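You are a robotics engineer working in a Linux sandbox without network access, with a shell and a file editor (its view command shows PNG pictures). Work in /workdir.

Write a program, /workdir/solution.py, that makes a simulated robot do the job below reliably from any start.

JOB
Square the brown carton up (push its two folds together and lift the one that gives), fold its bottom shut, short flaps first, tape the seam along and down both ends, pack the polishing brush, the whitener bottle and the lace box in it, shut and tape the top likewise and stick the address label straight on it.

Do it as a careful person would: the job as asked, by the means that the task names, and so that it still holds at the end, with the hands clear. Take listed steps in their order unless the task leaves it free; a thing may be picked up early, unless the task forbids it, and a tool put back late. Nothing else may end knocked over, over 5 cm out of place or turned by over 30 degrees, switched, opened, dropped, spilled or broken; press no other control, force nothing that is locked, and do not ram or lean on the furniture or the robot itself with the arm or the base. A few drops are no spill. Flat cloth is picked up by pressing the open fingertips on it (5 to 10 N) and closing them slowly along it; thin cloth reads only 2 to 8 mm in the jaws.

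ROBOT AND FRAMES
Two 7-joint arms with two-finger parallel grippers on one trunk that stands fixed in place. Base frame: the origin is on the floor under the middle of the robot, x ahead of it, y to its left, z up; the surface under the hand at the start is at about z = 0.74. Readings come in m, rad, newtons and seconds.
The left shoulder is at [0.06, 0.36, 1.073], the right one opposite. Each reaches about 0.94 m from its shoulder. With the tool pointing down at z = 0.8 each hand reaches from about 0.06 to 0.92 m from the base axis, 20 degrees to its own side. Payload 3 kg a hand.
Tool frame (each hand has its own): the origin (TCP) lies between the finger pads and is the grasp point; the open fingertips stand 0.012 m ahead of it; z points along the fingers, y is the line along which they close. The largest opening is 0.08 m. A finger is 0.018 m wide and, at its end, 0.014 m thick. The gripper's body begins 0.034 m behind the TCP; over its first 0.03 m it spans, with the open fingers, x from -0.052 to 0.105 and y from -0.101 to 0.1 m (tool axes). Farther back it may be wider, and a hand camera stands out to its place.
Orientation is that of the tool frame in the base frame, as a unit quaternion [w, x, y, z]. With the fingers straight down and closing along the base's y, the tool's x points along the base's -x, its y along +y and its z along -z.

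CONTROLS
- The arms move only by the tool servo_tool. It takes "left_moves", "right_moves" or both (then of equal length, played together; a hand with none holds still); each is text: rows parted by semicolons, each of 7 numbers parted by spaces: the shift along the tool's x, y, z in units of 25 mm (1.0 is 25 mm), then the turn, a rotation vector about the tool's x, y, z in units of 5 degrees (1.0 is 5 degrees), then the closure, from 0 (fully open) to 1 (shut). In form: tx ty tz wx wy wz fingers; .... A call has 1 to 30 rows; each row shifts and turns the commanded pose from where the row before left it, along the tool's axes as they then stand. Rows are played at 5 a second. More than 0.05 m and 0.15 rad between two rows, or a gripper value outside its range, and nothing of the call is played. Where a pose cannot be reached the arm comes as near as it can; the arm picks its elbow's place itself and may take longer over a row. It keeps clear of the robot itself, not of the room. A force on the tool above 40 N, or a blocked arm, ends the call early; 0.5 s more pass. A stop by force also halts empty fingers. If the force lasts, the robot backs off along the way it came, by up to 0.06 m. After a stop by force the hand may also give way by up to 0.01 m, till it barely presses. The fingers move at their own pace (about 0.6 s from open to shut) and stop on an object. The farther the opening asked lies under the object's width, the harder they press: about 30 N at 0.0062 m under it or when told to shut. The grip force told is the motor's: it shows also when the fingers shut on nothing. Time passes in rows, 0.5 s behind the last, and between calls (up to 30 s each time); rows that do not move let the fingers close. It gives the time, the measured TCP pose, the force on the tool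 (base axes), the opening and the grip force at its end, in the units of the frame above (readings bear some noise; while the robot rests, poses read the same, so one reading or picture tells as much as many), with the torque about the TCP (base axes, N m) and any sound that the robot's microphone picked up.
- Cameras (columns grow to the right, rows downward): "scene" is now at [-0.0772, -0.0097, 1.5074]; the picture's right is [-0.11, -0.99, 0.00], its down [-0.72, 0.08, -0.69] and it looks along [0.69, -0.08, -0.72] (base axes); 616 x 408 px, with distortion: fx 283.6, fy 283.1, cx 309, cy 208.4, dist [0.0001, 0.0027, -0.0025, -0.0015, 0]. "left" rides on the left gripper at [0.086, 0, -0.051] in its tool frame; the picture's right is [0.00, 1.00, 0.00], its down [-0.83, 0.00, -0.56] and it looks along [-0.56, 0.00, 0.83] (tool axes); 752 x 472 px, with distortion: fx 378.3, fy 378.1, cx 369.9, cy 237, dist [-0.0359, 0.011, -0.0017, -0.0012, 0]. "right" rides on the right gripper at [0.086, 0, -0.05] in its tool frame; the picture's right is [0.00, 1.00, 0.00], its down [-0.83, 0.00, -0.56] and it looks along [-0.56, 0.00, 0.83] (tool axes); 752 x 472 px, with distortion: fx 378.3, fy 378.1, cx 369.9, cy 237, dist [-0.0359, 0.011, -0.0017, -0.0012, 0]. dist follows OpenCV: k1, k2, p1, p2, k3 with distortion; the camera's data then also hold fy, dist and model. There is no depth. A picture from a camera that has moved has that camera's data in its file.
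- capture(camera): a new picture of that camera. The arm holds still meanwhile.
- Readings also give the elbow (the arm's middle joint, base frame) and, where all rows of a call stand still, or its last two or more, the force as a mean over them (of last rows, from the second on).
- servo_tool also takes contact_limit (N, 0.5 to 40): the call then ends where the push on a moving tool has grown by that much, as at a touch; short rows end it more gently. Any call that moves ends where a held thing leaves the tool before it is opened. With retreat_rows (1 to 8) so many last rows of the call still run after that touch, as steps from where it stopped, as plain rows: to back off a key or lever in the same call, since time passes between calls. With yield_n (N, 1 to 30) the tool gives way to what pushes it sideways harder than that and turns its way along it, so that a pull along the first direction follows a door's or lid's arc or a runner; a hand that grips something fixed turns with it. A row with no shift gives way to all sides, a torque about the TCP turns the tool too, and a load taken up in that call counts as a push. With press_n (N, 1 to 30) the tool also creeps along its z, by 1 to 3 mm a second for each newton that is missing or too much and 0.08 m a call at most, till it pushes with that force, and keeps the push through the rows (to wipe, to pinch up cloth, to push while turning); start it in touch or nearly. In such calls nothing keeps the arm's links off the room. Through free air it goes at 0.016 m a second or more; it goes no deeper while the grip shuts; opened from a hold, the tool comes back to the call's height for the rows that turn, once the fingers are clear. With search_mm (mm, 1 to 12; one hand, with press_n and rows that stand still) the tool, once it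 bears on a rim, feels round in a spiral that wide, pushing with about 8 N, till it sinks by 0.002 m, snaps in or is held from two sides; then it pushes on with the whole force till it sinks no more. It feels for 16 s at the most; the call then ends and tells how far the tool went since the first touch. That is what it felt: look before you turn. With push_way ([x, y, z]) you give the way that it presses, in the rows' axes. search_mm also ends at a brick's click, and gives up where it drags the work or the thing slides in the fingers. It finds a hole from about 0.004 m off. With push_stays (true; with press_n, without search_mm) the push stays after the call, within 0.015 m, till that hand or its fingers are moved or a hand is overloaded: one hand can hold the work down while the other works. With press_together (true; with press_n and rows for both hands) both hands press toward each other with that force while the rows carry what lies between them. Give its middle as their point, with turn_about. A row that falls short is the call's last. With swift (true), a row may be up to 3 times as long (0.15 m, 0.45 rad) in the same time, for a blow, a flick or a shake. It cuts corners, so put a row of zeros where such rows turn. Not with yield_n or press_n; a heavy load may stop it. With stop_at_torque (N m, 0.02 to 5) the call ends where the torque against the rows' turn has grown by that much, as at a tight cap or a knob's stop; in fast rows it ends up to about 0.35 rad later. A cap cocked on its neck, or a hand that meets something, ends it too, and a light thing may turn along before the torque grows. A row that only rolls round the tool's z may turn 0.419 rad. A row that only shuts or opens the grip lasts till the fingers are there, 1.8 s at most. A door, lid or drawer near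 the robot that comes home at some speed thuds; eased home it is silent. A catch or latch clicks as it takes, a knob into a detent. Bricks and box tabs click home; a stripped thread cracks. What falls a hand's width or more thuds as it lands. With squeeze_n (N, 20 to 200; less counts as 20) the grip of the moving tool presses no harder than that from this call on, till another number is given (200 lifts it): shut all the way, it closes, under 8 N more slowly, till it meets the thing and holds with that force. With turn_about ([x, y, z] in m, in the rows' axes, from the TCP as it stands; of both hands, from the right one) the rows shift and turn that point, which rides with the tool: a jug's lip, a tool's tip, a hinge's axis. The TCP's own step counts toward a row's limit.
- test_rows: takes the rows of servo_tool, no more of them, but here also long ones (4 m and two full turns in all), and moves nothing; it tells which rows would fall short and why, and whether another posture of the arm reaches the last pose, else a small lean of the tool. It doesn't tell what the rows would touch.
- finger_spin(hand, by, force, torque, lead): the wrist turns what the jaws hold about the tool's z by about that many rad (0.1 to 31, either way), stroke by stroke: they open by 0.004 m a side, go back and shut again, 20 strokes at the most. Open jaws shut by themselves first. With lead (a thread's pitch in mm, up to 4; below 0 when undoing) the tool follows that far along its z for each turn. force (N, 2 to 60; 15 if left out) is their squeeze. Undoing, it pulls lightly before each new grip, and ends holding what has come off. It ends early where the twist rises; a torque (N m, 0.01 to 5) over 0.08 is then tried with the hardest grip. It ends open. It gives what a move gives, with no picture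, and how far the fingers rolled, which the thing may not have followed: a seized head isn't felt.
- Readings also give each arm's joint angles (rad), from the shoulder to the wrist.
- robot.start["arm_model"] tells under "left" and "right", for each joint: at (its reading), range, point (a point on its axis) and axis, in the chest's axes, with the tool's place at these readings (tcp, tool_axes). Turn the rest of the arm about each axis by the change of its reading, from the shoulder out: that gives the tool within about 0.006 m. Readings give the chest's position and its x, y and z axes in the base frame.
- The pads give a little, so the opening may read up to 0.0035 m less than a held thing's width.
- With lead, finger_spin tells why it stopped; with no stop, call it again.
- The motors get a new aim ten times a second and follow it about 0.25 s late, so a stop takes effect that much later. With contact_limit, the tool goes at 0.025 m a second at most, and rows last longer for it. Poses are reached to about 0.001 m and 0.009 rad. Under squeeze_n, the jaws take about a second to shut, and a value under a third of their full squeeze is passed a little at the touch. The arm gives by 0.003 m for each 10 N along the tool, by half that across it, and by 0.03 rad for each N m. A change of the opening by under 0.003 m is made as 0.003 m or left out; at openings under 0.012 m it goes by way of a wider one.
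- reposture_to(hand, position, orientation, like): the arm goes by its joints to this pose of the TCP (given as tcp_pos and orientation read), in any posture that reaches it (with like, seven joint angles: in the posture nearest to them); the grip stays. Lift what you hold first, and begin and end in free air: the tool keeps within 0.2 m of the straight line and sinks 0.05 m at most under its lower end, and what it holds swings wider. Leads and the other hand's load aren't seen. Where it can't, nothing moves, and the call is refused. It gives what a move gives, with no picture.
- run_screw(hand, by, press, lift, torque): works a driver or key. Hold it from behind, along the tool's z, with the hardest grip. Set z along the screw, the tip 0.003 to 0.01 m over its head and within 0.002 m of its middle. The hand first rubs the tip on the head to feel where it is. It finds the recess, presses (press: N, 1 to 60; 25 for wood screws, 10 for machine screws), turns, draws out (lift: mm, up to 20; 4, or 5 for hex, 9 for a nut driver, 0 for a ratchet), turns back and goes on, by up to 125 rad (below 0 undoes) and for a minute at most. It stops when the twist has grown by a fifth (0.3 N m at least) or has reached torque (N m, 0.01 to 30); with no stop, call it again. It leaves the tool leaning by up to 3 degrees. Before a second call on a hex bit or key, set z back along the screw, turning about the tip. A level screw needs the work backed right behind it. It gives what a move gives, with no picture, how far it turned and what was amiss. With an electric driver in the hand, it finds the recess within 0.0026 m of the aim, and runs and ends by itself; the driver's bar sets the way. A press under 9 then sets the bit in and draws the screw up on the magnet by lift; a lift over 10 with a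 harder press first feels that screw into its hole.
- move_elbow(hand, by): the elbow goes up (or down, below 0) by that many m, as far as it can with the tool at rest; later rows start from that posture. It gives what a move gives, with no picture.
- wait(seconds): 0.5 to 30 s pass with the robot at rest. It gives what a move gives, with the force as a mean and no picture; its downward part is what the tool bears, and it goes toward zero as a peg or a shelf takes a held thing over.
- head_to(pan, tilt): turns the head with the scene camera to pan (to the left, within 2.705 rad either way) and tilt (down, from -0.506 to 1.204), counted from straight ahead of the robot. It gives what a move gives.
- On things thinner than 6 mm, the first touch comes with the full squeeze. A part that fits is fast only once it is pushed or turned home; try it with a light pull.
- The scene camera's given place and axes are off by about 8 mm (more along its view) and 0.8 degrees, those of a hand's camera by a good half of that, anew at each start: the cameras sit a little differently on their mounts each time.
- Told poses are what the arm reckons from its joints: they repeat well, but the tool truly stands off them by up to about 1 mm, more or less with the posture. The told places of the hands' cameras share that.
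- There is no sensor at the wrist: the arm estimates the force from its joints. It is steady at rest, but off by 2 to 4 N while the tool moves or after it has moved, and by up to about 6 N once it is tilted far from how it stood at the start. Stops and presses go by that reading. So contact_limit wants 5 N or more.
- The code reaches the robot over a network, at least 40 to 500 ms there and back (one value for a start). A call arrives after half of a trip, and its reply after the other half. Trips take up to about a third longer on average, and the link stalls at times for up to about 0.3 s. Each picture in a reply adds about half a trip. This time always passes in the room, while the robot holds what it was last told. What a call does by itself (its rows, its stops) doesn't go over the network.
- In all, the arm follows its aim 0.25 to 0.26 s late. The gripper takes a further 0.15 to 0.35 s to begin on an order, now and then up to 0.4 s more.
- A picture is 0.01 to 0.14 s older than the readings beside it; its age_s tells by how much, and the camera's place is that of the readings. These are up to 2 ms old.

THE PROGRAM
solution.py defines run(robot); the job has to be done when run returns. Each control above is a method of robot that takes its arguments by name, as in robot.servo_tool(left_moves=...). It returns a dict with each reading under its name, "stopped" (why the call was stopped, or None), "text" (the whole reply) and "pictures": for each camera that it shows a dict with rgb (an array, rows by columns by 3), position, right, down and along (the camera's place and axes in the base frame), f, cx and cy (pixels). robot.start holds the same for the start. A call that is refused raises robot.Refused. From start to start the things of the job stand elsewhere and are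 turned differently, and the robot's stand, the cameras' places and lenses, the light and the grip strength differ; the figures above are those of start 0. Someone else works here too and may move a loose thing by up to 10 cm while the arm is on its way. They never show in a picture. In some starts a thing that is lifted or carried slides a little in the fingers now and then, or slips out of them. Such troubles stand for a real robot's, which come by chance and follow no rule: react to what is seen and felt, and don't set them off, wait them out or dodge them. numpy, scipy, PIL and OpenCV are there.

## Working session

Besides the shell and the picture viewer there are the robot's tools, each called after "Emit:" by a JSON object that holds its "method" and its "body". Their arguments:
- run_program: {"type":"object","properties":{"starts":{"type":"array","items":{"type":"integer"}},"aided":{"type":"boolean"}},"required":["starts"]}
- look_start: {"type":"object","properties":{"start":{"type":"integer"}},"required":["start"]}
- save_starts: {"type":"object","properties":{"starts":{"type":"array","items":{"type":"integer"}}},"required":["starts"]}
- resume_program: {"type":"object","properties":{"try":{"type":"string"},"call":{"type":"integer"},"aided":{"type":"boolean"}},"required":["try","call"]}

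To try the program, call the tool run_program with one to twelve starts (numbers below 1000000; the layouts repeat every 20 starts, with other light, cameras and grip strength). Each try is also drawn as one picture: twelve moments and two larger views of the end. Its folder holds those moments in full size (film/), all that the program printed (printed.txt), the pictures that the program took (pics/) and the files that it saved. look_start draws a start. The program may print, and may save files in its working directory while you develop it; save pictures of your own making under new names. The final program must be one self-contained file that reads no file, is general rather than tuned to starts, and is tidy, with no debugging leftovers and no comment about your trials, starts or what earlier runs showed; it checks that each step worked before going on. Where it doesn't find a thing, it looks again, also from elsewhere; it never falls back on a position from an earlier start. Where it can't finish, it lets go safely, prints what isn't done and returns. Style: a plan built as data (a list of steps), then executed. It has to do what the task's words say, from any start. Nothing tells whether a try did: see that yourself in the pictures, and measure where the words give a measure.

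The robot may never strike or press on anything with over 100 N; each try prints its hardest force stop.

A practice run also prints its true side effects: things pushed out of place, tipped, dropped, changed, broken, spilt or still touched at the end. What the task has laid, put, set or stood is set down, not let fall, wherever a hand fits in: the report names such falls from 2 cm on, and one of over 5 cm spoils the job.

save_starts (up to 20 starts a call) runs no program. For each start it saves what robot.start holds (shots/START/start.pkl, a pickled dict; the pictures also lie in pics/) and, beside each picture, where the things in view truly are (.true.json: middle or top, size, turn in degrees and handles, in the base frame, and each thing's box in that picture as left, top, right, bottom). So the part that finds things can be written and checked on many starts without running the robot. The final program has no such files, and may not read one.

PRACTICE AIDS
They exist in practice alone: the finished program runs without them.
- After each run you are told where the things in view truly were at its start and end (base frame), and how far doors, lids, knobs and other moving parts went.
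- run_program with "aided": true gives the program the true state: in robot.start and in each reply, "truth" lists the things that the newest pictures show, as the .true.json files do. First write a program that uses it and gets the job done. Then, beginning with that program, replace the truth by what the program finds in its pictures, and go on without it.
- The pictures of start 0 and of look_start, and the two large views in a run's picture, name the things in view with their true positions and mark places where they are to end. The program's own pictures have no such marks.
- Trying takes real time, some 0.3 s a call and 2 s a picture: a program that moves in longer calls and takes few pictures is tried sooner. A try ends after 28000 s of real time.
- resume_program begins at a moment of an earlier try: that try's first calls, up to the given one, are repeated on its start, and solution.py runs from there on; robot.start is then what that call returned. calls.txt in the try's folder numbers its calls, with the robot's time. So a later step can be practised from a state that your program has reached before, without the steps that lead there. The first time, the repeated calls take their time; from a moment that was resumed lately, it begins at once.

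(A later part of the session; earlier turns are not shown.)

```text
truly, at the end (base frame, m): brown carton middle [0.549, -0.27, 0.792], turned -140.0 degrees; polishing brush middle [0.505, -0.178, 0.765], turned 129.0 degrees; whitener bottle middle [0.449, -0.18, 0.781], turned 138.0 degrees; address label middle [0.517, -0.241, 0.845], turned -49.0 degrees
truly, parts that move: brown carton back top flap turns from 90 (shut) to 0 (open) degrees: 0 at the start, -2.1 to 90.6 on the way, 90.5 at the end; brown carton back wall turns from 90 (shut) to 0 (open) degrees: 178 at the start, 45.4 to 178 on the way, 90.6 at the end; brown carton front top flap turns from 90 (shut) to 0 (open) degrees: 0 at the start, -1.3 to 90.5 on the way, 90.5 at the end; brown carton back bottom flap turns from 90 (shut) to 0 (open) degrees: 0 at the start, -5.4 to 90.6 on the way, 90.2 at the end; brown carton left top flap turns from 90 (shut) to 0 (open) degrees: 0 at the start, -1.5 to 154.4 on the way, 94 at the end; brown carton left wall turns from 90 (shut) to 0 (open) degrees: 2 at the start, 2 to 134.6 on the way, 89.4 at the end; brown carton left bottom flap turns from 90 (shut) to 0 (open) degrees: 0 at the start, -0.1 to 153.8 on the way, 90 at the end; brown carton front bottom flap turns from 90 (shut) to 0 (open) degrees: 0 at the start, 0 to 90.5 on the way, 90 at the end
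ALL DONE upright 0.4915 -0.2044 yaw 40.7 sh 90.1 fl [90. 90. 90. 90.] | [0.549, -0.27, 0.792] -140.0/90

start 132: the program ran to its end; ended at 1395 s after 603 calls; force stops 0; side effects: none; picture: runs/087_start132/film.png
truly, at the start (base frame, m): polishing brush middle [0.328, 0.044, 0.759], turned -21.0 degrees; brown carton inside top [0.349, -0.159, 0.828], turned -100.0 degrees; whitener bottle middle [0.373, 0.263, 0.775], turned 172.0 degrees; lace box middle [0.471, 0.04, 0.755], turned 126.0 degrees; address label middle [0.513, 0.191, 0.815], turned -96.0 degrees; label feeder middle [0.539, 0.188, 0.777], turned -96.0 degrees; leaflet middle [0.759, -0.167, 0.873], turned -107.0 degrees; brown carton back top flap middle [0.457, -0.35, 0.752], turned to 0.0 degrees (shut 90.0, open 0.0); brown carton front top flap middle [0.485, -0.182, 0.742], turned to 0.0 degrees (shut 90.0, open 0.0); brown carton left top flap middle [0.487, -0.147, 0.749], turned to 0.0 degrees (shut 90.0, open 0.0); steel rod middle [0.455, 0.402, 0.762], turned 0.0 degrees; steel rod middle [0.455, 0.436, 0.762], turned 0.0 degrees; red tape gun middle [0.523, -0.553, 0.769], turned 8.0 degrees; brown carton back wall middle [0.364, -0.334, 0.752], turned to 178.0 degrees (shut 90.0, open 0.0); steel rod middle [0.455, 0.47, 0.762], turned 0.0 degrees; brown carton left wall middle [0.398, -0.132, 0.749], turned to 2.0 degrees (shut 90.0, open 0.0)
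truly, at the end (base frame, m): brown carton middle [0.399, -0.154, 0.792], turned 10.0 degrees; address label middle [0.405, -0.201, 0.845], turned -80.0 degrees; brown carton back top flap middle [0.427, -0.282, 0.843], turned to 90.3 degrees (shut 90.0, open 0.0)
truly, parts that move: brown carton back top flap turns from 90 (shut) to 0 (open) degrees: 0 at the start, -1.5 to 90.4 on the way, 90.3 at the end; brown carton front top flap turns from 90 (shut) to 0 (open) degrees: 0 at the start, -1.3 to 90.4 on the way, 90.4 at the end; brown carton left top flap turns from 90 (shut) to 0 (open) degrees: 0 at the start, -1.3 to 157.5 on the way, 96.2 at the end; brown carton back wall turns from 90 (shut) to 0 (open) degrees: 178 at the start, 45 to 178 on the way, 92.1 at the end; brown carton left wall turns from 90 (shut) to 0 (open) degrees: 2 at the start, 2 to 135 on the way, 87.9 at the end; brown carton left bottom flap turns from 90 (shut) to 0 (open) degrees: 0 at the start, -0.1 to 153.1 on the way, 89.9 at the end; brown carton front bottom flap turns from 90 (shut) to 0 (open) degrees: 0 at the start, 0 to 90.4 on the way, 90 at the end; brown carton back bottom flap turns from 90 (shut) to 0 (open) degrees: 0 at the start, -7.1 to 90.4 on the way, 90 at the end
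FAILED 8 fold_short_flaps t=796 Trouble('the short flaps do not stay down') ['fold_short_flaps:2175']
Trouble while trying to fold the top shut: the short flaps do not stay down
FAILED 8 make_room t=827 Trouble('a hand came down on the carton') ['make_room:2260', 'carry:2092']
Trouble while trying to fold the top shut: a hand came down on the carton
FAILED 10 make_room t=1120 Trouble('the arms found no free way') ['make_room:2260', 'carry:2088', 'begin:1668', 'take_up:1663', 'take_up:611']
Trouble while trying to lay the label on: the arms found no free way
FAILED 10 make_room t=1183 Trouble('stopped in row 7 (left hand): the held thing left the tool; the commanded pose is now the measured one') ['make_room:2260', 'carry:2097', 'play:452', 'follow:432', 'fail:440']
Trouble while trying to lay the label on: stopped in row 7 (left hand): the held thing left the tool; the commanded pose is now the measured one
ALL DONE upright 0.4167 -0.2407 yaw -170.3 sh 90.0 fl [90. 90. 90. 90.] | [0.399, -0.154, 0.792] 10.0/90 BTF=90

start 136: the program ran to its end; ended at 1176 s after 539 calls; force stops 0; side effects: none; picture: runs/087_start136/film.png
truly, at the start (base frame, m): polishing brush middle [0.338, 0.08, 0.759], turned 86.0 degrees; brown carton inside top [0.37, -0.132, 0.828], turned -81.0 degrees; whitener bottle middle [0.464, 0.089, 0.775], turned -81.0 degrees; lace box middle [0.334, 0.254, 0.755], turned 17.0 degrees; address label middle [0.603, 0.123, 0.815], turned -121.0 degrees; brown carton back top flap middle [0.533, -0.278, 0.752], turned to 0.0 degrees (shut 90.0, open 0.0); brown carton front top flap middle [0.507, -0.111, 0.742], turned to 0.0 degrees (shut 90.0, open 0.0); brown carton back wall middle [0.441, -0.293, 0.752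], turned to 178.0 degrees (shut 90.0, open 0.0); brown carton left top flap middle [0.498, -0.076, 0.749], turned to 0.0 degrees (shut 90.0, open 0.0); label feeder middle [0.625, 0.11, 0.777], turned -121.0 degrees; brown carton left wall middle [0.409, -0.09, 0.749], turned to 2.0 degrees (shut 90.0, open 0.0); leaflet middle [0.789, -0.266, 0.873], turned -85.0 degrees; brown carton back bottom flap middle [0.348, -0.307, 0.752], turned to 0.0 degrees (shut 90.0, open 0.0); brown carton front bottom flap middle [0.322, -0.14, 0.742], turned to 0.0 degrees (shut 90.0, open 0.0); brown carton left bottom flap middle [0.32, -0.104, 0.749], turned to 0.0 degrees (shut 90.0, open 0.0); steel rod middle [0.455, 0.402, 0.762], turned 0.0 degrees
truly, at the end (base frame, m): brown carton middle [0.501, -0.268, 0.792], turned -139.0 degrees; address label middle [0.47, -0.237, 0.845], turned -49.0 degrees
truly, parts that move: brown carton back top flap turns from 90 (shut) to 0 (open) degrees: 0 at the start, -1.5 to 90.6 on the way, 90.5 at the end; brown carton front top flap turns from 90 (shut) to 0 (open) degrees: 0 at the start, -1.2 to 90.6 on the way, 90.6 at the end; brown carton back wall turns from 90 (shut) to 0 (open) degrees: 178 at the start, 45.6 to 178 on the way, 89.9 at the end; brown carton left top flap turns from 90 (shut) to 0 (open) degrees: 0 at the start, -1.3 to 154.8 on the way, 95.9 at the end; brown carton left wall turns from 90 (shut) to 0 (open) degrees: 2 at the start, 2 to 134.4 on the way, 90.1 at the end; brown carton back bottom flap turns from 90 (shut) to 0 (open) degrees: 0 at the start, -6 to 90.5 on the way, 90 at the end; brown carton front bottom flap turns from 90 (shut) to 0 (open) degrees: 0 at the start, 0 to 90.5 on the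 way, 90 at the end; brown carton left bottom flap turns from 90 (shut) to 0 (open) degrees: 0 at the start, 0 to 152.1 on the way, 90 at the end
FAILED 2 fold_long_flaps t=376 Trouble('the long flaps do not stay folded') ['fold_long_flaps:2189']
Trouble while trying to fold the bottom shut: the long flaps do not stay folded
FAILED 2 make_room t=380 Trouble('the arms found no free way') ['make_room:2260', 'carry:2088', 'begin:1668', 'take_up:1663', 'take_up:611']
Trouble while trying to fold the bottom shut: the arms found no free way
ALL DONE upright 0.4442 -0.2020 yaw 41.0 sh 90.1 fl [90. 90. 90. 90.] | [0.501, -0.268, 0.792] -139.0/90

start 137: the program ran to its end; ended at 975 s after 477 calls; force stops 0; side effects: none; picture: runs/087_start137/film.png
truly, at the start (base frame, m): brown carton middle [0.48, -0.065, 0.742], turned -90.0 degrees; polishing brush middle [0.46, 0.144, 0.759], turned -170.0 degrees; brown carton inside top [0.435, -0.065, 0.828], turned -90.0 degrees; whitener bottle middle [0.47, 0.298, 0.775], turned 8.0 degrees; lace box middle [0.365, 0.272, 0.755], turned 135.0 degrees; address label middle [0.59, 0.18, 0.815], turned -90.0 degrees; brown carton back wall middle [0.48, -0.235, 0.752], turned to 178.0 degrees (shut 90.0, open 0.0); brown carton back top flap middle [0.574, -0.235, 0.752], turned to 0.0 degrees (shut 90.0, open 0.0); brown carton back bottom flap middle [0.386, -0.235, 0.752], turned to 0.0 degrees (shut 90.0, open 0.0); brown carton left wall middle [0.48, -0.03, 0.749], turned to 2.0 degrees (shut 90.0, open 0.0); brown carton front top flap middle [0.574, -0.065, 0.742], turned to 0.0 degrees (shut 90.0, open 0.0); brown carton left top flap middle [0.57, -0.03, 0.749], turned to 0.0 degrees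 (shut 90.0, open 0.0); brown carton front bottom flap middle [0.386, -0.065, 0.742], turned to 0.0 degrees (shut 90.0, open 0.0); steel rod middle [0.505, 0.452, 0.762], turned 0.0 degrees; brown carton left bottom flap middle [0.39, -0.03, 0.749], turned to 0.0 degrees (shut 90.0, open 0.0); steel rod middle [0.505, 0.486, 0.762], turned 0.0 degrees
truly, at the end (base frame, m): brown carton middle [0.461, -0.144, 0.792], turned 45.0 degrees; address label middle [0.49, -0.18, 0.845], turned -45.0 degrees
truly, parts that move: brown carton back wall turns from 90 (shut) to 0 (open) degrees: 178 at the start, 45 to 178 on the way, 92.2 at the end; brown carton back top flap turns from 90 (shut) to 0 (open) degrees: 0 at the start, -1.5 to 90.4 on the way, 90.3 at the end; brown carton back bottom flap turns from 90 (shut) to 0 (open) degrees: 0 at the start, -5.3 to 90.4 on the way, 90 at the end; brown carton left wall turns from 90 (shut) to 0 (open) degrees: 2 at the start, 2 to 135 on the way, 87.8 at the end; brown carton front top flap turns from 90 (shut) to 0 (open) degrees: 0 at the start, -0.7 to 90.4 on the way, 90.4 at the end; brown carton left top flap turns from 90 (shut) to 0 (open) degrees: 0 at the start, -1.3 to 155.9 on the way, 94.4 at the end; brown carton front bottom flap turns from 90 (shut) to 0 (open) degrees: 0 at the start, 0 to 90.4 on the way, 90 at the end; brown carton left bottom flap turns from 90 (shut) to 0 (open) degrees: 0 at the start, -0.5 to 155.9 on the way, 89.9 at the end
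ALL DONE upright 0.5234 -0.2058 yaw -134.8 sh 90.0 fl [90. 90. 90. 90.] | [0.461, -0.144, 0.792] 45.0/90

start 138: the program ran to its end; ended at 1244 s after 555 calls; force stops 0; side effects: none; picture: runs/087_start138/film.png
truly, at the start (base frame, m): polishing brush middle [0.334, 0.103, 0.759], turned 120.0 degrees; brown carton inside top [0.363, -0.164, 0.828], turned -65.0 degrees; whitener bottle middle [0.447, 0.268, 0.775], turned 162.0 degrees; lace box middle [0.351, 0.233, 0.755], turned 151.0 degrees; address label middle [0.571, 0.114, 0.815], turned -96.0 degrees; label feeder middle [0.597, 0.112, 0.777], turned -96.0 degrees; brown carton back top flap middle [0.559, -0.261, 0.752], turned to 0.0 degrees (shut 90.0, open 0.0); leaflet middle [0.751, -0.227, 0.873], turned -86.0 degrees; steel rod middle [0.455, 0.402, 0.762], turned 0.0 degrees; brown carton back wall middle [0.474, -0.3, 0.752], turned to 178.0 degrees (shut 90.0, open 0.0); brown carton front top flap middle [0.489, -0.107, 0.742], turned to 0.0 degrees (shut 90.0, open 0.0); brown carton left top flap middle [0.471, -0.076, 0.749], turned to 0.0 degrees (shut 90.0, open 0.0); brown carton left wall middle [0.389, -0.114, 0.749], turned to 2.0 degrees (shut 90.0, open 0.0); steel rod middle [0.455, 0.436, 0.762], turned 0.0 degrees; brown carton back bottom flap middle [0.389, -0.339, 0.752], turned to 0.0 degrees (shut 90.0, open 0.0); steel rod middle [0.455, 0.47, 0.762], turned 0.0 degrees
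truly, at the end (base frame, m): brown carton middle [0.382, -0.219, 0.792], turned 38.0 degrees; whitener bottle middle [0.483, -0.314, 0.781], turned -65.0 degrees; address label middle [0.413, -0.257, 0.845], turned -54.0 degrees; brown carton left top flap middle [0.375, -0.333, 0.836], turned to 93.7 degrees (shut 90.0, open 0.0); brown carton back top flap middle [0.467, -0.318, 0.843], turned to 90.3 degrees (shut 90.0, open 0.0)
truly, parts that move: brown carton back top flap turns from 90 (shut) to 0 (open) degrees: 0 at the start, -1.5 to 90.4 on the way, 90.3 at the end; brown carton back wall turns from 90 (shut) to 0 (open) degrees: 178 at the start, 46.2 to 178 on the way, 92.2 at the end; brown carton front top flap turns from 90 (shut) to 0 (open) degrees: 0 at the start, -0.9 to 90.4 on the way, 90.4 at the end; brown carton left top flap turns from 90 (shut) to 0 (open) degrees: 0 at the start, -1.9 to 154.7 on the way, 93.7 at the end; brown carton left wall turns from 90 (shut) to 0 (open) degrees: 2 at the start, 2 to 133.8 on the way, 87.8 at the end; brown carton back bottom flap turns from 90 (shut) to 0 (open) degrees: 0 at the start, -7.4 to 90.4 on the way, 90 at the end; brown carton right wall turns from 90 (shut) to 0 (open) degrees: 2 at the start, 2 to 133.8 on the way, 87.8 at the end; brown carton right top flap turns from 90 (shut) to 0 (open) degrees: -0 at the start, -0 to 94.1 on the way, 94 at the end
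FAILED 4 make_room t=503 Trouble('the arms found no free way') ['make_room:2260', 'carry:2088', 'begin:1668', 'take_up:1663', 'take_up:611']
Trouble while trying to turn the carton over: the arms found no free way
FAILED 9 tape_seam t=876 Trouble('the tape gun cannot be led over the carton') ['tape_seam:2304']
Trouble while trying to tape the top: the tape gun cannot be led over the carton
FAILED 10 lay_label t=1110 Trouble('the arms found no free way') ['lay_label:2489', 'begin:1668', 'take_up:1663', 'take_up:611', 'fail:440']
Trouble while trying to lay the label on: the arms found no free way
ALL DONE upright 0.4367 -0.2867 yaw -141.5 sh 90.1 fl [90. 90. 90. 90.] | [0.382, -0.219, 0.792] 38.0/90 LTF=94 BTF=90

start 139: the program ran to its end; ended at 273 s after 155 calls; force stops 0; side effects: none; picture: runs/087_start139/film.png
truly, at the start (base frame, m): brown carton middle [0.699, -0.255, 0.742], turned -109.0 degrees; polishing brush middle [0.588, 0.001, 0.759], turned 156.0 degrees; brown carton inside top [0.657, -0.24, 0.828], turned -109.0 degrees; whitener bottle middle [0.693, 0.112, 0.775], turned 93.0 degrees; lace box middle [0.569, 0.181, 0.755], turned -29.0 degrees; address label middle [0.814, 0.037, 0.815], turned -63.0 degrees; brown carton front bottom flap middle [0.61, -0.225, 0.742], turned to 0.0 degrees (shut 90.0, open 0.0); brown carton back bottom flap middle [0.556, -0.386, 0.752], turned to 0.0 degrees (shut 90.0, open 0.0); brown carton left bottom flap middle [0.625, -0.193, 0.749], turned to 0.0 degrees (shut 90.0, open 0.0); steel rod middle [0.705, 0.302, 0.762], turned 0.0 degrees; brown carton right bottom flap middle [0.548, -0.42, 0.745], turned to -0.0 degrees (shut 90.0, open 0.0); steel rod middle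 [0.705, 0.336, 0.762], turned 0.0 degrees; label feeder middle [0.837, 0.049, 0.777], turned -63.0 degrees; steel rod middle [0.705, 0.37, 0.762], turned 0.0 degrees; brown carton back wall middle [0.645, -0.416, 0.752], turned to 178.0 degrees (shut 90.0, open 0.0); brown carton left wall middle [0.71, -0.221, 0.749], turned to 2.0 degrees (shut 90.0, open 0.0)
truly, at the end (base frame, m): brown carton middle [0.494, -0.218, 0.876], turned -101.0 degrees; polishing brush middle [0.613, 0.057, 0.759], turned 156.0 degrees; brown carton inside top [0.579, -0.234, 0.921], turned -101.0 degrees; whitener bottle middle [0.693, 0.112, 0.775], turned 93.0 degrees; lace box middle [0.569, 0.181, 0.755], turned -29.0 degrees; address label middle [0.814, 0.037, 0.815], turned -63.0 degrees; brown carton right bottom flap middle [0.518, -0.409, 0.966], turned to -0.0 degrees (shut 90.0, open 0.0); brown carton back bottom flap middle [0.59, -0.362, 0.97], turned to -1.0 degrees (shut 90.0, open 0.0); brown carton right wall middle [0.518, -0.409, 0.876], turned to 43.2 degrees (shut 90.0, open 0.0); brown carton front bottom flap middle [0.494, -0.218, 0.97], turned to 0.0 degrees (shut 90.0, open 0.0); brown carton back wall middle [0.589, -0.362, 0.876], turned to 136.8 degrees (shut 90.0, open 0.0)
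truly, parts that move: brown carton front bottom flap turns from 90 (shut) to 0 (open) degrees: 0 at the start, 0 to 0 on the way, 0 at the end; brown carton back bottom flap turns from 90 (shut) to 0 (open) degrees: 0 at the start, -5.5 to 0.1 on the way, -1 at the end; brown carton left bottom flap turns from 90 (shut) to 0 (open) degrees: 0 at the start, 0 to 0.6 on the way, 0.6 at the end; brown carton right bottom flap turns from 90 (shut) to 0 (open) degrees: -0 at the start, -0 to -0 on the way, -0 at the end; brown carton back wall turns from 90 (shut) to 0 (open) degrees: 178 at the start, 92.1 to 178 on the way, 136.8 at the end; brown carton left wall turns from 90 (shut) to 0 (open) degrees: 2 at the start, 2 to 87.9 on the way, 43.2 at the end; brown carton left top flap turns from 90 (shut) to 0 (open) degrees: 0 at the start, -1.6 to 0 on the way, -1.3 at the end; brown carton back top flap turns from 90 (shut) to 0 (open) degrees: 0 at the start, 0 to 0 on the way, 0 at the end
FAILED 1 true_up t=220 Trouble('there is no room to square the carton') ['true_up:2150']
Trouble while trying to square the carton up: there is no room to square the carton
FAILED 1 true_up t=233 Trouble('there is no room to square the carton') ['true_up:2150']
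Trouble while trying to square the carton up: there is no room to square the carton
FAILED 1 true_up t=237 Trouble('there is no room to square the carton') ['true_up:2150']
Trouble while trying to square the carton up: there is no room to square the carton
FAILED 1 true_up t=241 Trouble('there is no room to square the carton') ['true_up:2150']
Trouble while trying to square the carton up: there is no room to square the carton
FAILED 1 true_up t=246 Trouble('there is no room to square the carton') ['true_up:2150']
Trouble while trying to square the carton up: there is no room to square the carton
FAILED 1 true_up t=250 Trouble('there is no room to square the carton') ['true_up:2150']
Trouble while trying to square the carton up: there is no room to square the carton
FAILED 1 true_up t=255 Trouble('there is no room to square the carton') ['true_up:2150']
Trouble while trying to square the carton up: there is no room to square the carton
FAILED 1 true_up t=259 Trouble('there is no room to square the carton') ['true_up:2150']
Trouble while trying to square the carton up: there is no room to square the carton
FAILED 1 true_up t=264 Trouble('there is no room to square the carton') ['true_up:2150']
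Trouble while trying to square the carton up: there is no room to square the carton
FAILED 1 true_up t=268 Trouble('there is no room to square the carton') ['true_up:2150']
Trouble while trying to square the carton up: there is no room to square the carton
GAVE UP at 1 square the carton up

start 135: the program ran to its end; ended at 1187 s after 562 calls; force stops 0; side effects: none; picture: runs/087_start135/film.png
truly, at the start (base frame, m): polishing brush middle [0.394, 0.13, 0.759], turned -47.0 degrees; brown carton inside top [0.401, -0.16, 0.828], turned -100.0 degrees; whitener bottle middle [0.494, 0.02, 0.775], turned -37.0 degrees; lace box middle [0.562, 0.262, 0.755], turned -49.0 degrees; address label middle [0.623, 0.102, 0.815], turned -61.0 degrees; brown carton back top flap middle [0.508, -0.351, 0.752], turned to 0.0 degrees (shut 90.0, open 0.0); brown carton back wall middle [0.416, -0.335, 0.752], turned to 178.0 degrees (shut 90.0, open 0.0); label feeder middle [0.646, 0.114, 0.777], turned -61.0 degrees; brown carton front top flap middle [0.537, -0.184, 0.742], turned to 0.0 degrees (shut 90.0, open 0.0); brown carton left top flap middle [0.539, -0.149, 0.749], turned to 0.0 degrees (shut 90.0, open 0.0); brown carton left wall middle [0.45, -0.133, 0.749], turned to 2.0 degrees (shut 90.0, open 0.0); brown carton back bottom flap middle [0.323, -0.32, 0.752], turned to 0.0 degrees (shut 90.0, open 0.0); red tape gun middle [0.581, -0.489, 0.769], turned 0.0 degrees; brown carton front bottom flap middle [0.352, -0.152, 0.742], turned to 0.0 degrees (shut 90.0, open 0.0); brown carton left bottom flap middle [0.362, -0.118, 0.749], turned to 0.0 degrees (shut 90.0, open 0.0); steel rod middle [0.505, 0.402, 0.762], turned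 0.0 degrees
truly, at the end (base frame, m): brown carton middle [0.434, -0.094, 0.792], turned 39.0 degrees; address label middle [0.461, -0.13, 0.845], turned -51.0 degrees
truly, parts that move: brown carton back top flap turns from 90 (shut) to 0 (open) degrees: 0 at the start, -1.9 to 90.4 on the way, 90.3 at the end; brown carton back wall turns from 90 (shut) to 0 (open) degrees: 178 at the start, 45.7 to 178 on the way, 92.3 at the end; brown carton front top flap turns from 90 (shut) to 0 (open) degrees: 0 at the start, -1.1 to 90.4 on the way, 90.3 at the end; brown carton left top flap turns from 90 (shut) to 0 (open) degrees: 0 at the start, -1.3 to 154.3 on the way, 93.5 at the end; brown carton left wall turns from 90 (shut) to 0 (open) degrees: 2 at the start, 2 to 134.3 on the way, 87.7 at the end; brown carton back bottom flap turns from 90 (shut) to 0 (open) degrees: 0 at the start, -5.7 to 90.3 on the way, 90.2 at the end; brown carton front bottom flap turns from 90 (shut) to 0 (open) degrees: 0 at the start, 0 to 90.4 on the way, 90 at the end; brown carton left bottom flap turns from 90 (shut) to 0 (open) degrees: 0 at the start, -0.3 to 160.9 on the way, 89.7 at the end
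FAILED 5 pack t=620 Trouble('stopped in row 5 (left hand): the held thing left the tool; the commanded pose is now the measured one') ['pack:2429', 'take:1758', 'shift:458', 'move:455', 'follow:432']
Trouble while trying to pack the lace box: stopped in row 5 (left hand): the held thing left the tool; the commanded pose is now the measured one
The lace box has slipped out of the left hand.
FAILED 5 pack t=680 Trouble('stopped in row 8 (left hand): the held thing left the tool; the commanded pose is now the measured one') ['pack:2429', 'take:1758', 'shift:458', 'move:455', 'follow:432']
Trouble while trying to pack the lace box: stopped in row 8 (left hand): the held thing left the tool; the commanded pose is now the measured one
The lace box has slipped out of the left hand.
ALL DONE upright 0.4907 -0.1602 yaw -140.5 sh 90.1 fl [90. 90. 90. 90.] | [0.434, -0.094, 0.792] 39.0/90
```

```bash
cd /workdir
python3 dev/f50.py 087_start121 2>&1 | tail -20; cat dev/f50.py; cat dev/z.py; cat dev/ctx.py
```

```text
exec(open('/workdir/dev/lib.py').read())
for d in sorted(glob.glob('/workdir/runs/%s_*'%sys.argv[1])):
    L=open(d+'/log.txt').read().split('\n'); last=None; carton=None
    for i,l in enumerate(L):
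        if l.startswith('#='):
            m=re.search(r'(bottom up|upright) (\S+) (\S+) yaw (\S+)',l)
            if m: carton=Carton(m[1],float(m[2]),float(m[3]),float(m[4]))
        if ' GUN ' in l and 'FAILED' not in L[i-1]:
            t=true_carton(l.replace('}  [','} ['),carton); m=re.search(r'GUN (\[.*?\]) (\S+)',l)
            if t is None: continue
            g=np.array(eval(m[1])); tilt=float(m[2]); way=-np.sign((g-t.middle)@t.along); travel=way*t.along
            n=cross(leaning(travel,0),leaning(travel,90))
            lat=(g-t.middle)@n
            seg=list(itertools.takewhile(lambda x:not x.startswith('#='),L[i:]))
            rips=[x.count('rip') for x in seg if 'heard' in x and 'rip' in x]
            F=re.findall(r'g2\d\.\d/(\d+)',' '.join(seg))
            lean=re.findall(r"r p\[(.*?)\]",L[i-2])
            print(d[-7:],l.split()[0],'F',F[0],'tilt',tilt,'centre lat %.1f roller lat %.1f'%(1000*lat,1000*(lat+0.142*sin(90-tilt))),'est err lat %.1f yaw %.1f'%(1000*(carton.middle-t.middle)@n,carton.yaw-t.yaw),rips,'FAIL' if any('FAILED' in x for x in seg) else '')
import sys,glob,os
from PIL import Image
# z.py RUN:START:TIME[h][:l,t,r,b] ... the picture nearest to a robot time (h: hand cameras only, s: scene only)
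if os.path.exists('/workdir/my/m.png'): os.remove('/workdir/my/m.png')
ims=[]
for a in sys.argv[1:]:
    r,s,n,*box=a.split(':'); d=f'/workdir/runs/{r}_start{s}'; caps=[float(l.split()[0]) for l in open(d+'/log.txt') if l[0].isdigit() and ' capture ' in l[:18]]; T=dict(zip(sorted(int(os.path.basename(f).split('_')[0]) for f in glob.glob(d+'/pics/*.png'))[::-1],caps[::-1]))
    fs=[f for f in glob.glob(d+'/pics/*.png') if n[-1] not in 'hs' or ('scene' in f)==(n[-1]=='s')]; t=lambda f:T.get(int(os.path.basename(f).split('_')[0]),0)
    f=min(fs,key=lambda f:abs(t(f)-float(n.rstrip('hs'))))
    im=Image.open(f).convert('RGB'); print(f.split('/')[-1],t(f),end='; ')
    if 'scene' not in f: im=im.rotate(180)
    if box: im=im.crop(tuple(map(int,box[0].split(','))))
    s=min(560/im.width,370/im.height); ims.append(im.resize((int(im.width*s),int(im.height*s)),Image.LANCZOS))
W=Image.new('RGB',(560*min(2,len(ims)),370*((len(ims)+1)//2)))
for k,im in enumerate(ims): W.paste(im,(560*(k%2),370*(k//2)))
W.save('/workdir/my/m.png')
#!/usr/bin/env python3
# ctx.py RUN_startS [nth FAILED] [lines before] [after] [width]
import sys,re,glob
a=sys.argv; d=glob.glob('/workdir/runs/%s'%a[1].replace(':','_start'))[0]; L=open(d+'/log.txt').read().split('\n')
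n,before,after,w=[int(x) for x in a[2:]]+[0,6,0,210][len(a)-2:]
i=[k for k,l in enumerate(L) if l.startswith('FAILED')][n] if n<50 else next(k for k,l in enumerate(L) if re.match(r'\d+\.\d ',l) and float(l.split()[0])>=n)
for l in L[i-before:i+1+after]:
    l=re.sub(r"'(left|right)_moves': ",lambda m:m[1][0].upper(),l); l=re.sub(r'(\d\.\d{3})\d+',r'\1',l); l=l.replace('servo_tool ','').replace("reposture_to {'hand': ","rp ").replace(', ',' ').replace(' []','').replace("{'camera': ",'').replace('array','')
    print(re.sub(r'(?<![\d.])0\.','.',l)[:w])
```

View /workdir/runs/087_start121/film.png

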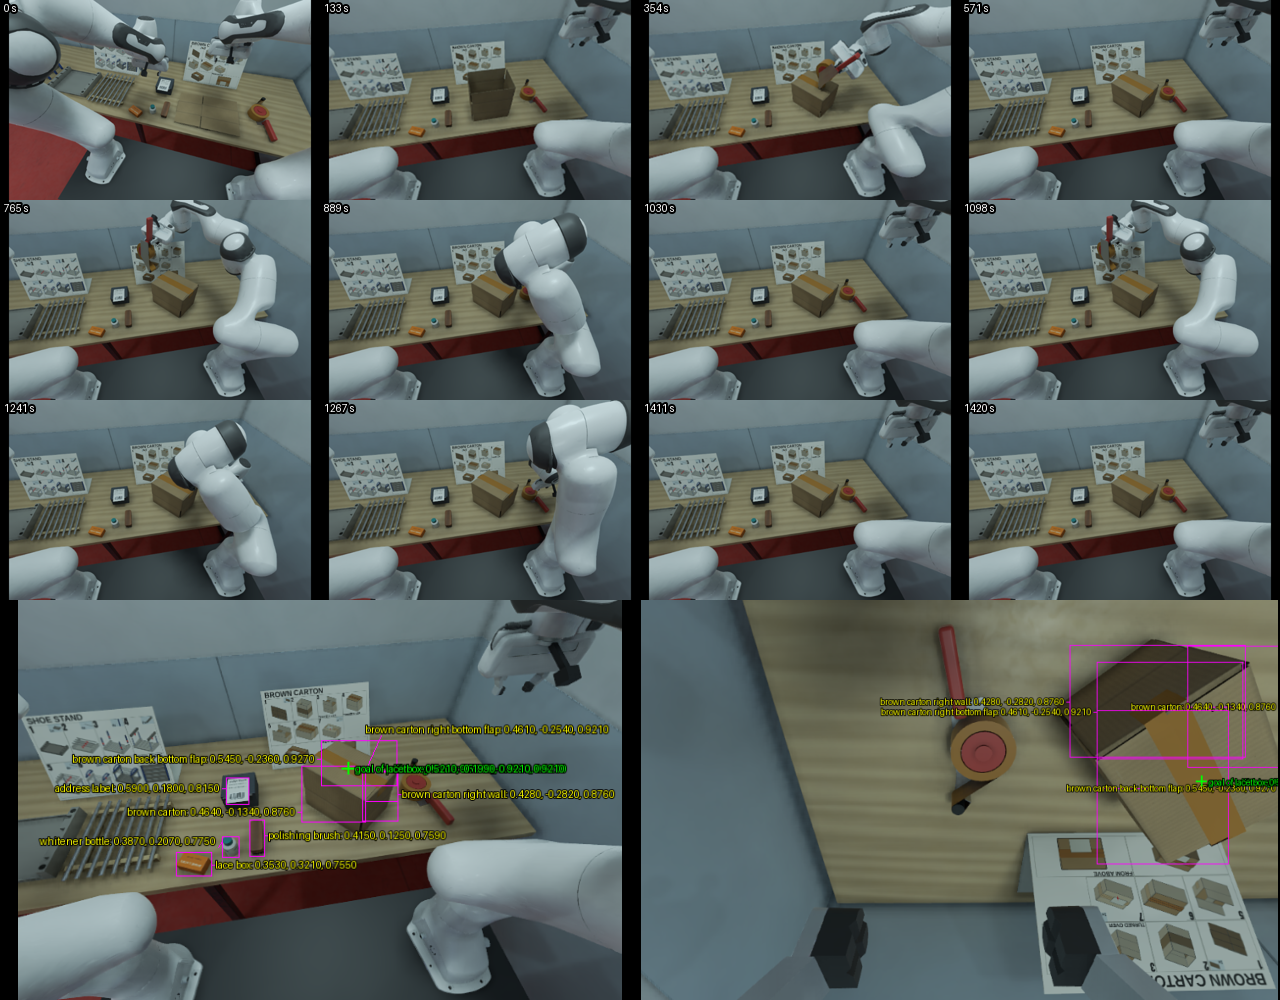

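```bash
cd /workdir && python3 dev/z.py 087:121:412h 087:121:570h 087:121:1410h 087:121:1400h; cat dev/f52.py dev/f53.py; python3 dev/f50.py 087 2>&1 | cut -c1-170; sed -n '/^class View/,/^def shape_of/p' parts/44_views.py
```

```text
251_right.png 415.3; 350_right.png 573.8; 860_right.png 1414.5; 860_right.png 1414.5; exec(open('/workdir/dev/lib.py').read())
out=[]
for d in sorted(sum((glob.glob('/workdir/runs/%s_*'%r) for r in sys.argv[1:]),[])):
    L=open(d+'/log.txt').read().split('\n'); caps=[i for i,l in enumerate(L) if re.match(r'[\d.]+ capture',l) and not L[i-1].startswith('FAILED')]
    fs=sorted(glob.glob(d+'/view*.pkl'))
    for f,i in list(zip(fs[::-1],caps[::-1]))[::-1]:
        if 'scene' in L[i]: continue
        j=next((k for k in range(i,len(L)) if L[k].startswith('#=')),None)
        if j is None or 'tape_seam' not in L[j] or not any('reposture' in x for x in L[i-1:i]) : continue
        m=re.search(r'(bottom up|upright) (\S+) (\S+) yaw (\S+)',L[j]); c=Carton(m[1],float(m[2]),float(m[3]),float(m[4]),90,SHUT)
        out.append((d[-11:],L[i].split()[0],f,c,any('FAILED' in x for x in L[i:i+2])))
pickle.dump([(a,b,f,tuple(c),x) for a,b,f,c,x in out],open('/workdir/my/insp.pkl','wb'))
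for a,t,f,c,fail in out:
    v=loadview(f); way=np.sign((v.camera()[0]-c.middle)@c.along)
    def red(across):
        seam=[c.at(way*al,across,CARD) for al in np.arange(0,0.115,0.01)]; wall=[c.at(way*(LENGTH/2+CARD),across,-dn) for dn in np.arange(0.01,0.045,0.008)]
        return v.sample(v.redness,v.project(np.array(seam+wall)))
    mid=red(0.008); side=np.minimum(red(0.05),red(-0.05)); side2=np.maximum(red(0.05),red(-0.05))
    print(a,t,'seam %.2f/%.2f'%(mid[:12].min(),(mid-side2)[:12].min()),'wall',np.round(100*mid[12:]).astype(int),'rel',np.round(100*(mid-side2)[12:]).astype(int),'FAIL'*fail)
exec(open('/workdir/dev/lib.py').read())
prev=None
for a,t,f,c,fail in pickle.load(open('/workdir/my/insp.pkl','rb')):
    if a.endswith('82') and 445<float(t)<1900: continue
    c=Carton(*c); v=loadview(f); way=np.sign((v.camera()[0]-c.middle)@c.along)
    dn=np.arange(0.0,0.08,0.002)
    red=lambda across:v.sample(v.redness,v.project(np.array([c.at(way*(LENGTH/2+CARD),across,-d) for d in dn])))
    rel=red(0)-(red(0.05)+red(-0.05))/2; ok=rel>0.5*max(rel[3:12].max(),0.1)
    print('\n'+a[-2:] if a!=prev else '',int(1000*dn[np.flatnonzero(ok).max(initial=0)]),end=' '); prev=a
tart120 386.8 F 44 tilt 90.0 centre lat 0.3 roller lat 0.3 est err lat 1.3 yaw 0.1 [2, 2, 3, 2, 1, 1, 2] 
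tart120 928.9 F 44 tilt 90.0 centre lat -1.2 roller lat -1.2 est err lat 1.3 yaw 0.4 [1, 2, 1, 3, 2, 1, 2] 
tart121 301.3 F 22 tilt 94.0 centre lat -2.4 roller lat -12.3 est err lat -1.2 yaw -0.6 [1, 1, 1, 3, 2, 1] FAIL
tart121 459.6 F 22 tilt 94.0 centre lat -0.9 roller lat -10.8 est err lat -0.7 yaw -0.8 [2, 1, 2, 3, 2, 1] FAIL
tart121 613.8 F 22 tilt 95.0 centre lat -3.7 roller lat -16.1 est err lat -1.5 yaw -0.7 [1, 1, 2, 3, 2, 1] FAIL
tart121 764.9 F 22 tilt 95.0 centre lat -2.4 roller lat -14.8 est err lat -0.4 yaw -0.6 [1, 1, 1, 3, 1, 1] FAIL
tart121 905.5 F 22 tilt 95.0 centre lat -3.7 roller lat -16.1 est err lat -1.8 yaw -0.7 [1, 1, 3, 1, 1, 2] FAIL
tart121 1098.0 F 22 tilt 95.0 centre lat -2.3 roller lat -14.7 est err lat -1.5 yaw -0.8 [1, 2, 3, 2, 1] FAIL
tart121 1290.2 F 22 tilt 95.0 centre lat -3.0 roller lat -15.4 est err lat -1.3 yaw -0.5 [1, 1, 2, 3, 2, 1] FAIL
tart124 275.1 F 36 tilt 90.0 centre lat -1.5 roller lat -1.5 est err lat 0.6 yaw 0.3 [2, 1, 3, 2, 1, 1] 
tart124 801.6 F 36 tilt 90.0 centre lat 2.5 roller lat 2.5 est err lat 0.3 yaw -0.9 [1, 2, 2, 3, 2, 1, 2] 
tart127 369.0 F 30 tilt 90.0 centre lat -1.9 roller lat -1.9 est err lat -0.2 yaw 0.2 [2, 1, 1, 3, 2, 1, 1, 2] 
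tart127 933.4 F 30 tilt 90.0 centre lat 1.9 roller lat 1.9 est err lat 0.4 yaw -0.7 [1, 2, 1, 2, 3, 2, 1, 2] 
tart128 397.2 F 30 tilt 90.0 centre lat 4.0 roller lat 4.0 est err lat 2.8 yaw -0.4 [2, 1, 4, 2, 1, 1, 2] 
tart130 343.4 F 37 tilt 90.0 centre lat -2.1 roller lat -2.1 est err lat 0.9 yaw 0.6 [2, 1, 4, 2, 1, 1, 1] 
tart130 869.1 F 38 tilt 90.0 centre lat -4.4 roller lat -4.4 est err lat 0.5 yaw 0.8 [1, 2, 1, 3, 2, 1, 2] 
tart132 365.8 F 28 tilt 90.0 centre lat 0.4 roller lat 0.4 est err lat 0.5 yaw -0.2 [2, 1, 2, 3, 2, 1, 1, 2] 
tart132 948.9 F 28 tilt 90.0 centre lat 1.3 roller lat 1.3 est err lat 1.5 yaw 0.0 [1, 2, 1, 1, 3, 2, 1, 1, 3] 
tart135 363.1 F 34 tilt 89.0 centre lat 1.8 roller lat 4.3 est err lat -1.1 yaw -0.9 [2, 2, 3, 2, 1, 1, 1] 
tart135 944.9 F 34 tilt 90.0 centre lat 0.6 roller lat 0.6 est err lat 0.4 yaw -0.5 [1, 2, 1, 3, 2, 1, 2] 
tart136 448.3 F 41 tilt 90.0 centre lat 0.5 roller lat 0.5 est err lat 0.6 yaw -0.5 [2, 1, 3, 2, 1, 1] 
tart136 929.3 F 41 tilt 90.0 centre lat 0.9 roller lat 0.9 est err lat 0.8 yaw 0.0 [1, 2, 1, 3, 2, 1, 2] 
tart137 277.9 F 38 tilt 90.0 centre lat -2.4 roller lat -2.4 est err lat -0.1 yaw 0.3 [2, 1, 1, 3, 2, 1, 1] 
tart137 728.6 F 38 tilt 90.0 centre lat -1.2 roller lat -1.2 est err lat 0.5 yaw 0.3 [1, 2, 1, 3, 2, 1, 2] 
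tart138 357.6 F 25 tilt 95.0 centre lat -7.5 roller lat -19.9 est err lat 0.4 yaw 1.0 [2, 1, 2, 3, 2, 1, 1, 2] 
tart138 915.0 F 25 tilt 94.0 centre lat -6.7 roller lat -16.6 est err lat 1.3 yaw 0.7 [1, 2, 1, 1, 3, 2, 1, 1, 2] 
class View:
    """An undistorted picture with its camera's place, the colours relative to the table's, and what the arms hide."""

    def __init__(self, picture, mount, balls):
        self.mount = mount
        self.told_place = np.array(picture["position"])
        self.told_axes = np.column_stack([picture[axis] for axis in ("right", "down", "along")])
        self.focus = vec(picture["f"], picture.get("fy", picture["f"]))
        self.centre = vec(picture["cx"], picture["cy"])
        K = np.array([[self.focus[0], 0, self.centre[0]], [0, self.focus[1], self.centre[1]], [0, 0, 1]])
        rgb = cv2.undistort(np.asarray(picture["rgb"], np.float32), K, np.array(picture.get("dist", np.zeros(5))))
        self.size = np.array(rgb.shape[1::-1])
        red, green, blue = np.moveaxis(np.log(cv2.GaussianBlur(rgb, (0, 0), 0.8) + 8), 2, 0)
        colour = np.dstack([green, red - green, blue - green])
        self.rays = self.ray(np.dstack(np.meshgrid(*(np.arange(n) for n in self.size))))
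        self.arm_depth = self.depth_of(*balls)
        wood = (np.abs(colour - vec(4.9, 0.1, -0.35)) < vec(1.1, 0.22, 0.26)).all(2) & (self.arm_depth > 2)
        self.colour = (colour - (np.median(colour[wood], 0) if wood.any() else 0)).astype(np.float32)
        redness = self.colour[..., 1] - 0.5 * self.colour[..., 2]
        self.tone = np.dstack([2 * np.exp(self.colour[..., 0] / 2), 2.5 * redness])
        self.redness = cv2.GaussianBlur(redness, (0, 0), 1.2)

    def camera(self):
        """The camera's place and axes, set right by what is known of its mount."""
        return (self.told_place + self.told_axes @ self.mount[:3],
                self.told_axes @ cv2.Rodrigues(self.mount[3:].copy())[0])

    def ray(self, pixels):
        flat = (pixels - self.centre) / self.focus
        rays = np.concatenate([flat, np.ones_like(flat[..., :1])], -1) @ self.camera()[1].T
        return rays / np.linalg.norm(rays, axis=-1, keepdims=True)

    def project(self, points):
        place, axes = self.camera()
        own = (points - place) @ axes
        return own[..., :2] / np.maximum(own[..., 2:], 0.01) * self.focus + self.centre

    def on_level(self, rays, z):
        place = self.camera()[0]
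        return place + rays * (z - place[2]) / np.minimum(rays[..., 2:], -1e-3)

    def depth_of(self, centres, radii):
        """For each pixel, how far away the nearest of the balls is."""
        offsets = centres - self.camera()[0]
        far = np.linalg.norm(offsets, axis=1)
        apart = far > radii + 0.035
        offsets, far, radii = offsets[apart], far[apart], radii[apart] + 0.004 + 0.012 * far[apart]
        hit = self.rays[2::4, 2::4] @ offsets.T > np.sqrt(far ** 2 - radii ** 2)
        return cv2.resize(np.where(hit, far - radii, 9).min(2, initial=9), self.size, interpolation=cv2.INTER_NEAREST)

    def sample(self, image, pixels):
        flat = pixels.reshape(len(pixels), -1, 2).astype(np.float32)
        values = cv2.remap(image.astype(np.float32, copy=False), flat, None, cv2.INTER_LINEAR)
        return values.reshape(pixels.shape[:-1] + image.shape[2:])

    def shows(self, points):
        """Whether points lie in the picture and in front of the arms."""
        depth = self.sample(cv2.erode(self.arm_depth, np.ones((3, 3))), self.project(points))
        return depth > np.linalg.norm(points - self.camera()[0], axis=-1)


# ---------------------------------------------------------------- the loose things

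Kind = namedtuple("Kind", "parts colour yaws")
Sighting = namedtuple("Sighting", "pose view outline patch match seen")


def prism(x, y, length, width, low, high, rounding=0.0):
    """The corners of an upright block or cylinder that stands on the table, in its thing's axes."""
    corners = [vec(x + np.sign(cos(a)) * (length / 2 - rounding), y + np.sign(sin(a)) * (width / 2 - rounding), 0)
               + rounding * heading(a) for a in (np.arange(7.5, 360, 15) if rounding else range(45, 360, 90))]
    return np.array([corner + (TABLE + z) * Z for corner in corners for z in (low, high)])


def on_edge(points):
    """Points of the tape gun when it rests on its roller and its handle's end."""
    return (points - vec(-0.152, -0.028, TABLE + 0.03)) @ (turn(Y, -6.5) @ turn(X, 90)).T + vec(-0.152, 0, TABLE)


def white(light, red, blue):
    return (light > np.maximum(-0.35, cv2.dilate(light, np.ones((7, 7))) - 0.5)) & (blue > 0.11) & (abs(red + 0.11) < 0.14)


def orange(light, red, blue):
    glare = (light > 0) & (red > -0.05) & (red + blue > 0.11)
    return (red > 0.17) & (red - blue > 0.38) | glare


def brown(light, red, blue):
    return (red + 0.5 * blue > 0.085) & (red < 0.4) & (blue > -0.13) & (red > 0.02)


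def crimson(light, red, blue):
    return (red > 0.36) & (blue > -0.12) | (red > 0.1) & (blue > 0.14)


def teal(light, red, blue):
    return red < -0.3


BRUSH, BOTTLE, BOX, LABEL = "polishing brush", "whitener bottle", "lace box", "address label"
GUN, LEAFLET, FALLEN, ON_EDGE = "tape gun", "leaflet", "fallen bottle", "tape gun on its edge"
GOODS = (BOX, BRUSH, BOTTLE)
UPSET = {BOTTLE: FALLEN, GUN: ON_EDGE}
SYMMETRY = {BOX: 180, BRUSH: 180, BOTTLE: 0.01, LABEL: 180, GUN: 360, FALLEN: 360}
HALF_TURN, FULL_TURN = range(-90, 90, 30), range(0, 360, 30)
FALLEN_CAP = vec(0.028, 0, TABLE + 0.021)
HANDLE = prism(-0.087, -0.017, 0.129, 0.02, 0.016, 0.044, 0.004)
KINDS = {
    BOX: Kind([prism(0, 0, 0.085, 0.048, 0.001, 0.03)], orange, HALF_TURN),
    BRUSH: Kind([prism(0, 0, 0.118, 0.041, 0.021, 0.035, 0.011)], brown, HALF_TURN),
    BOTTLE: Kind([prism(0, 0, 0.028, 0.028, 0.0555, 0.071, 0.014)], teal, (0,)),
    GUN: Kind([prism(0.036, 0.0095, 0.074, 0.074, 0.0535, 0.0545, 0.037), HANDLE], crimson, FULL_TURN),
    ON_EDGE: Kind([on_edge(part) for part in (prism(0.036, 0.011, 0.104, 0.104, 0.006, 0.054, 0.052), HANDLE,
                                              prism(0.115, -0.0495, 0.076, 0.024, 0.006, 0.054, 0.012))],
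                  lambda *colour: crimson(*colour) | orange(*colour), FULL_TURN),
    LABEL: Kind([prism(0, 0, 0.114, 0.076, 0.0745, 0.075)], white, (-30, 0, 30)),
    LEAFLET: Kind([np.array([(x, y, z) for y in (-0.21, 0.21) for x, z in ((0, TABLE), (0.1, 1.03))])], white, (0,)),
    FALLEN: Kind([np.array([(x, r * cos(a), FALLEN_CAP[2] + r * sin(a)) for a in FULL_TURN
                            for x, r in ((-0.0355, 0.0205), (0.015, 0.0205), (0.0355, 0.014))])],
                 lambda *colour: white(*colour) | teal(*colour), FULL_TURN),
}
ON_ITS_SIDE = {
    BOX: Kind([prism(0, 0, 0.085, 0.03, 0.001, 0.048)], orange, HALF_TURN),
    BRUSH: Kind([prism(0, 0, 0.118, 0.037, 0.002, 0.038, 0.008)], lambda *colour: brown(*colour) | (colour[0] < -0.8), HALF_TURN),
}


def posed(points, pose):
    """Points of a thing that stands at (x, y, yaw)."""
    return points @ turn(Z, pose[2]).T + vec(pose[0], pose[1], 0)


def hulls(view, kind, pose):
    flat = [view.project(posed(part, pose)) for part in kind.parts]
    return [points[cv2.convexHull(points.astype(np.float32), returnPoints=False)[:, 0]] for points in flat]


def misfit(view, kind, pose, outline):
    """How many pixels the outline lies outside of the thing, less an even spread that blur accounts for."""
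    distances = []
    for hull in hulls(view, kind, pose):
        sides = np.roll(hull, -1, 0) - hull
        normals = sides[:, ::-1] * (1, -1) / (np.linalg.norm(sides, axis=1, keepdims=True) + 1e-9)
        distances.append((outline @ normals.T - (hull * normals).sum(1)).max(1))
    distances = np.min(distances, 0)
    return distances - np.clip(np.average(distances, weights=1 / (1 + (distances / 2) ** 4)), -1.5, 1.5)


def shape_of(view, outlines):
```

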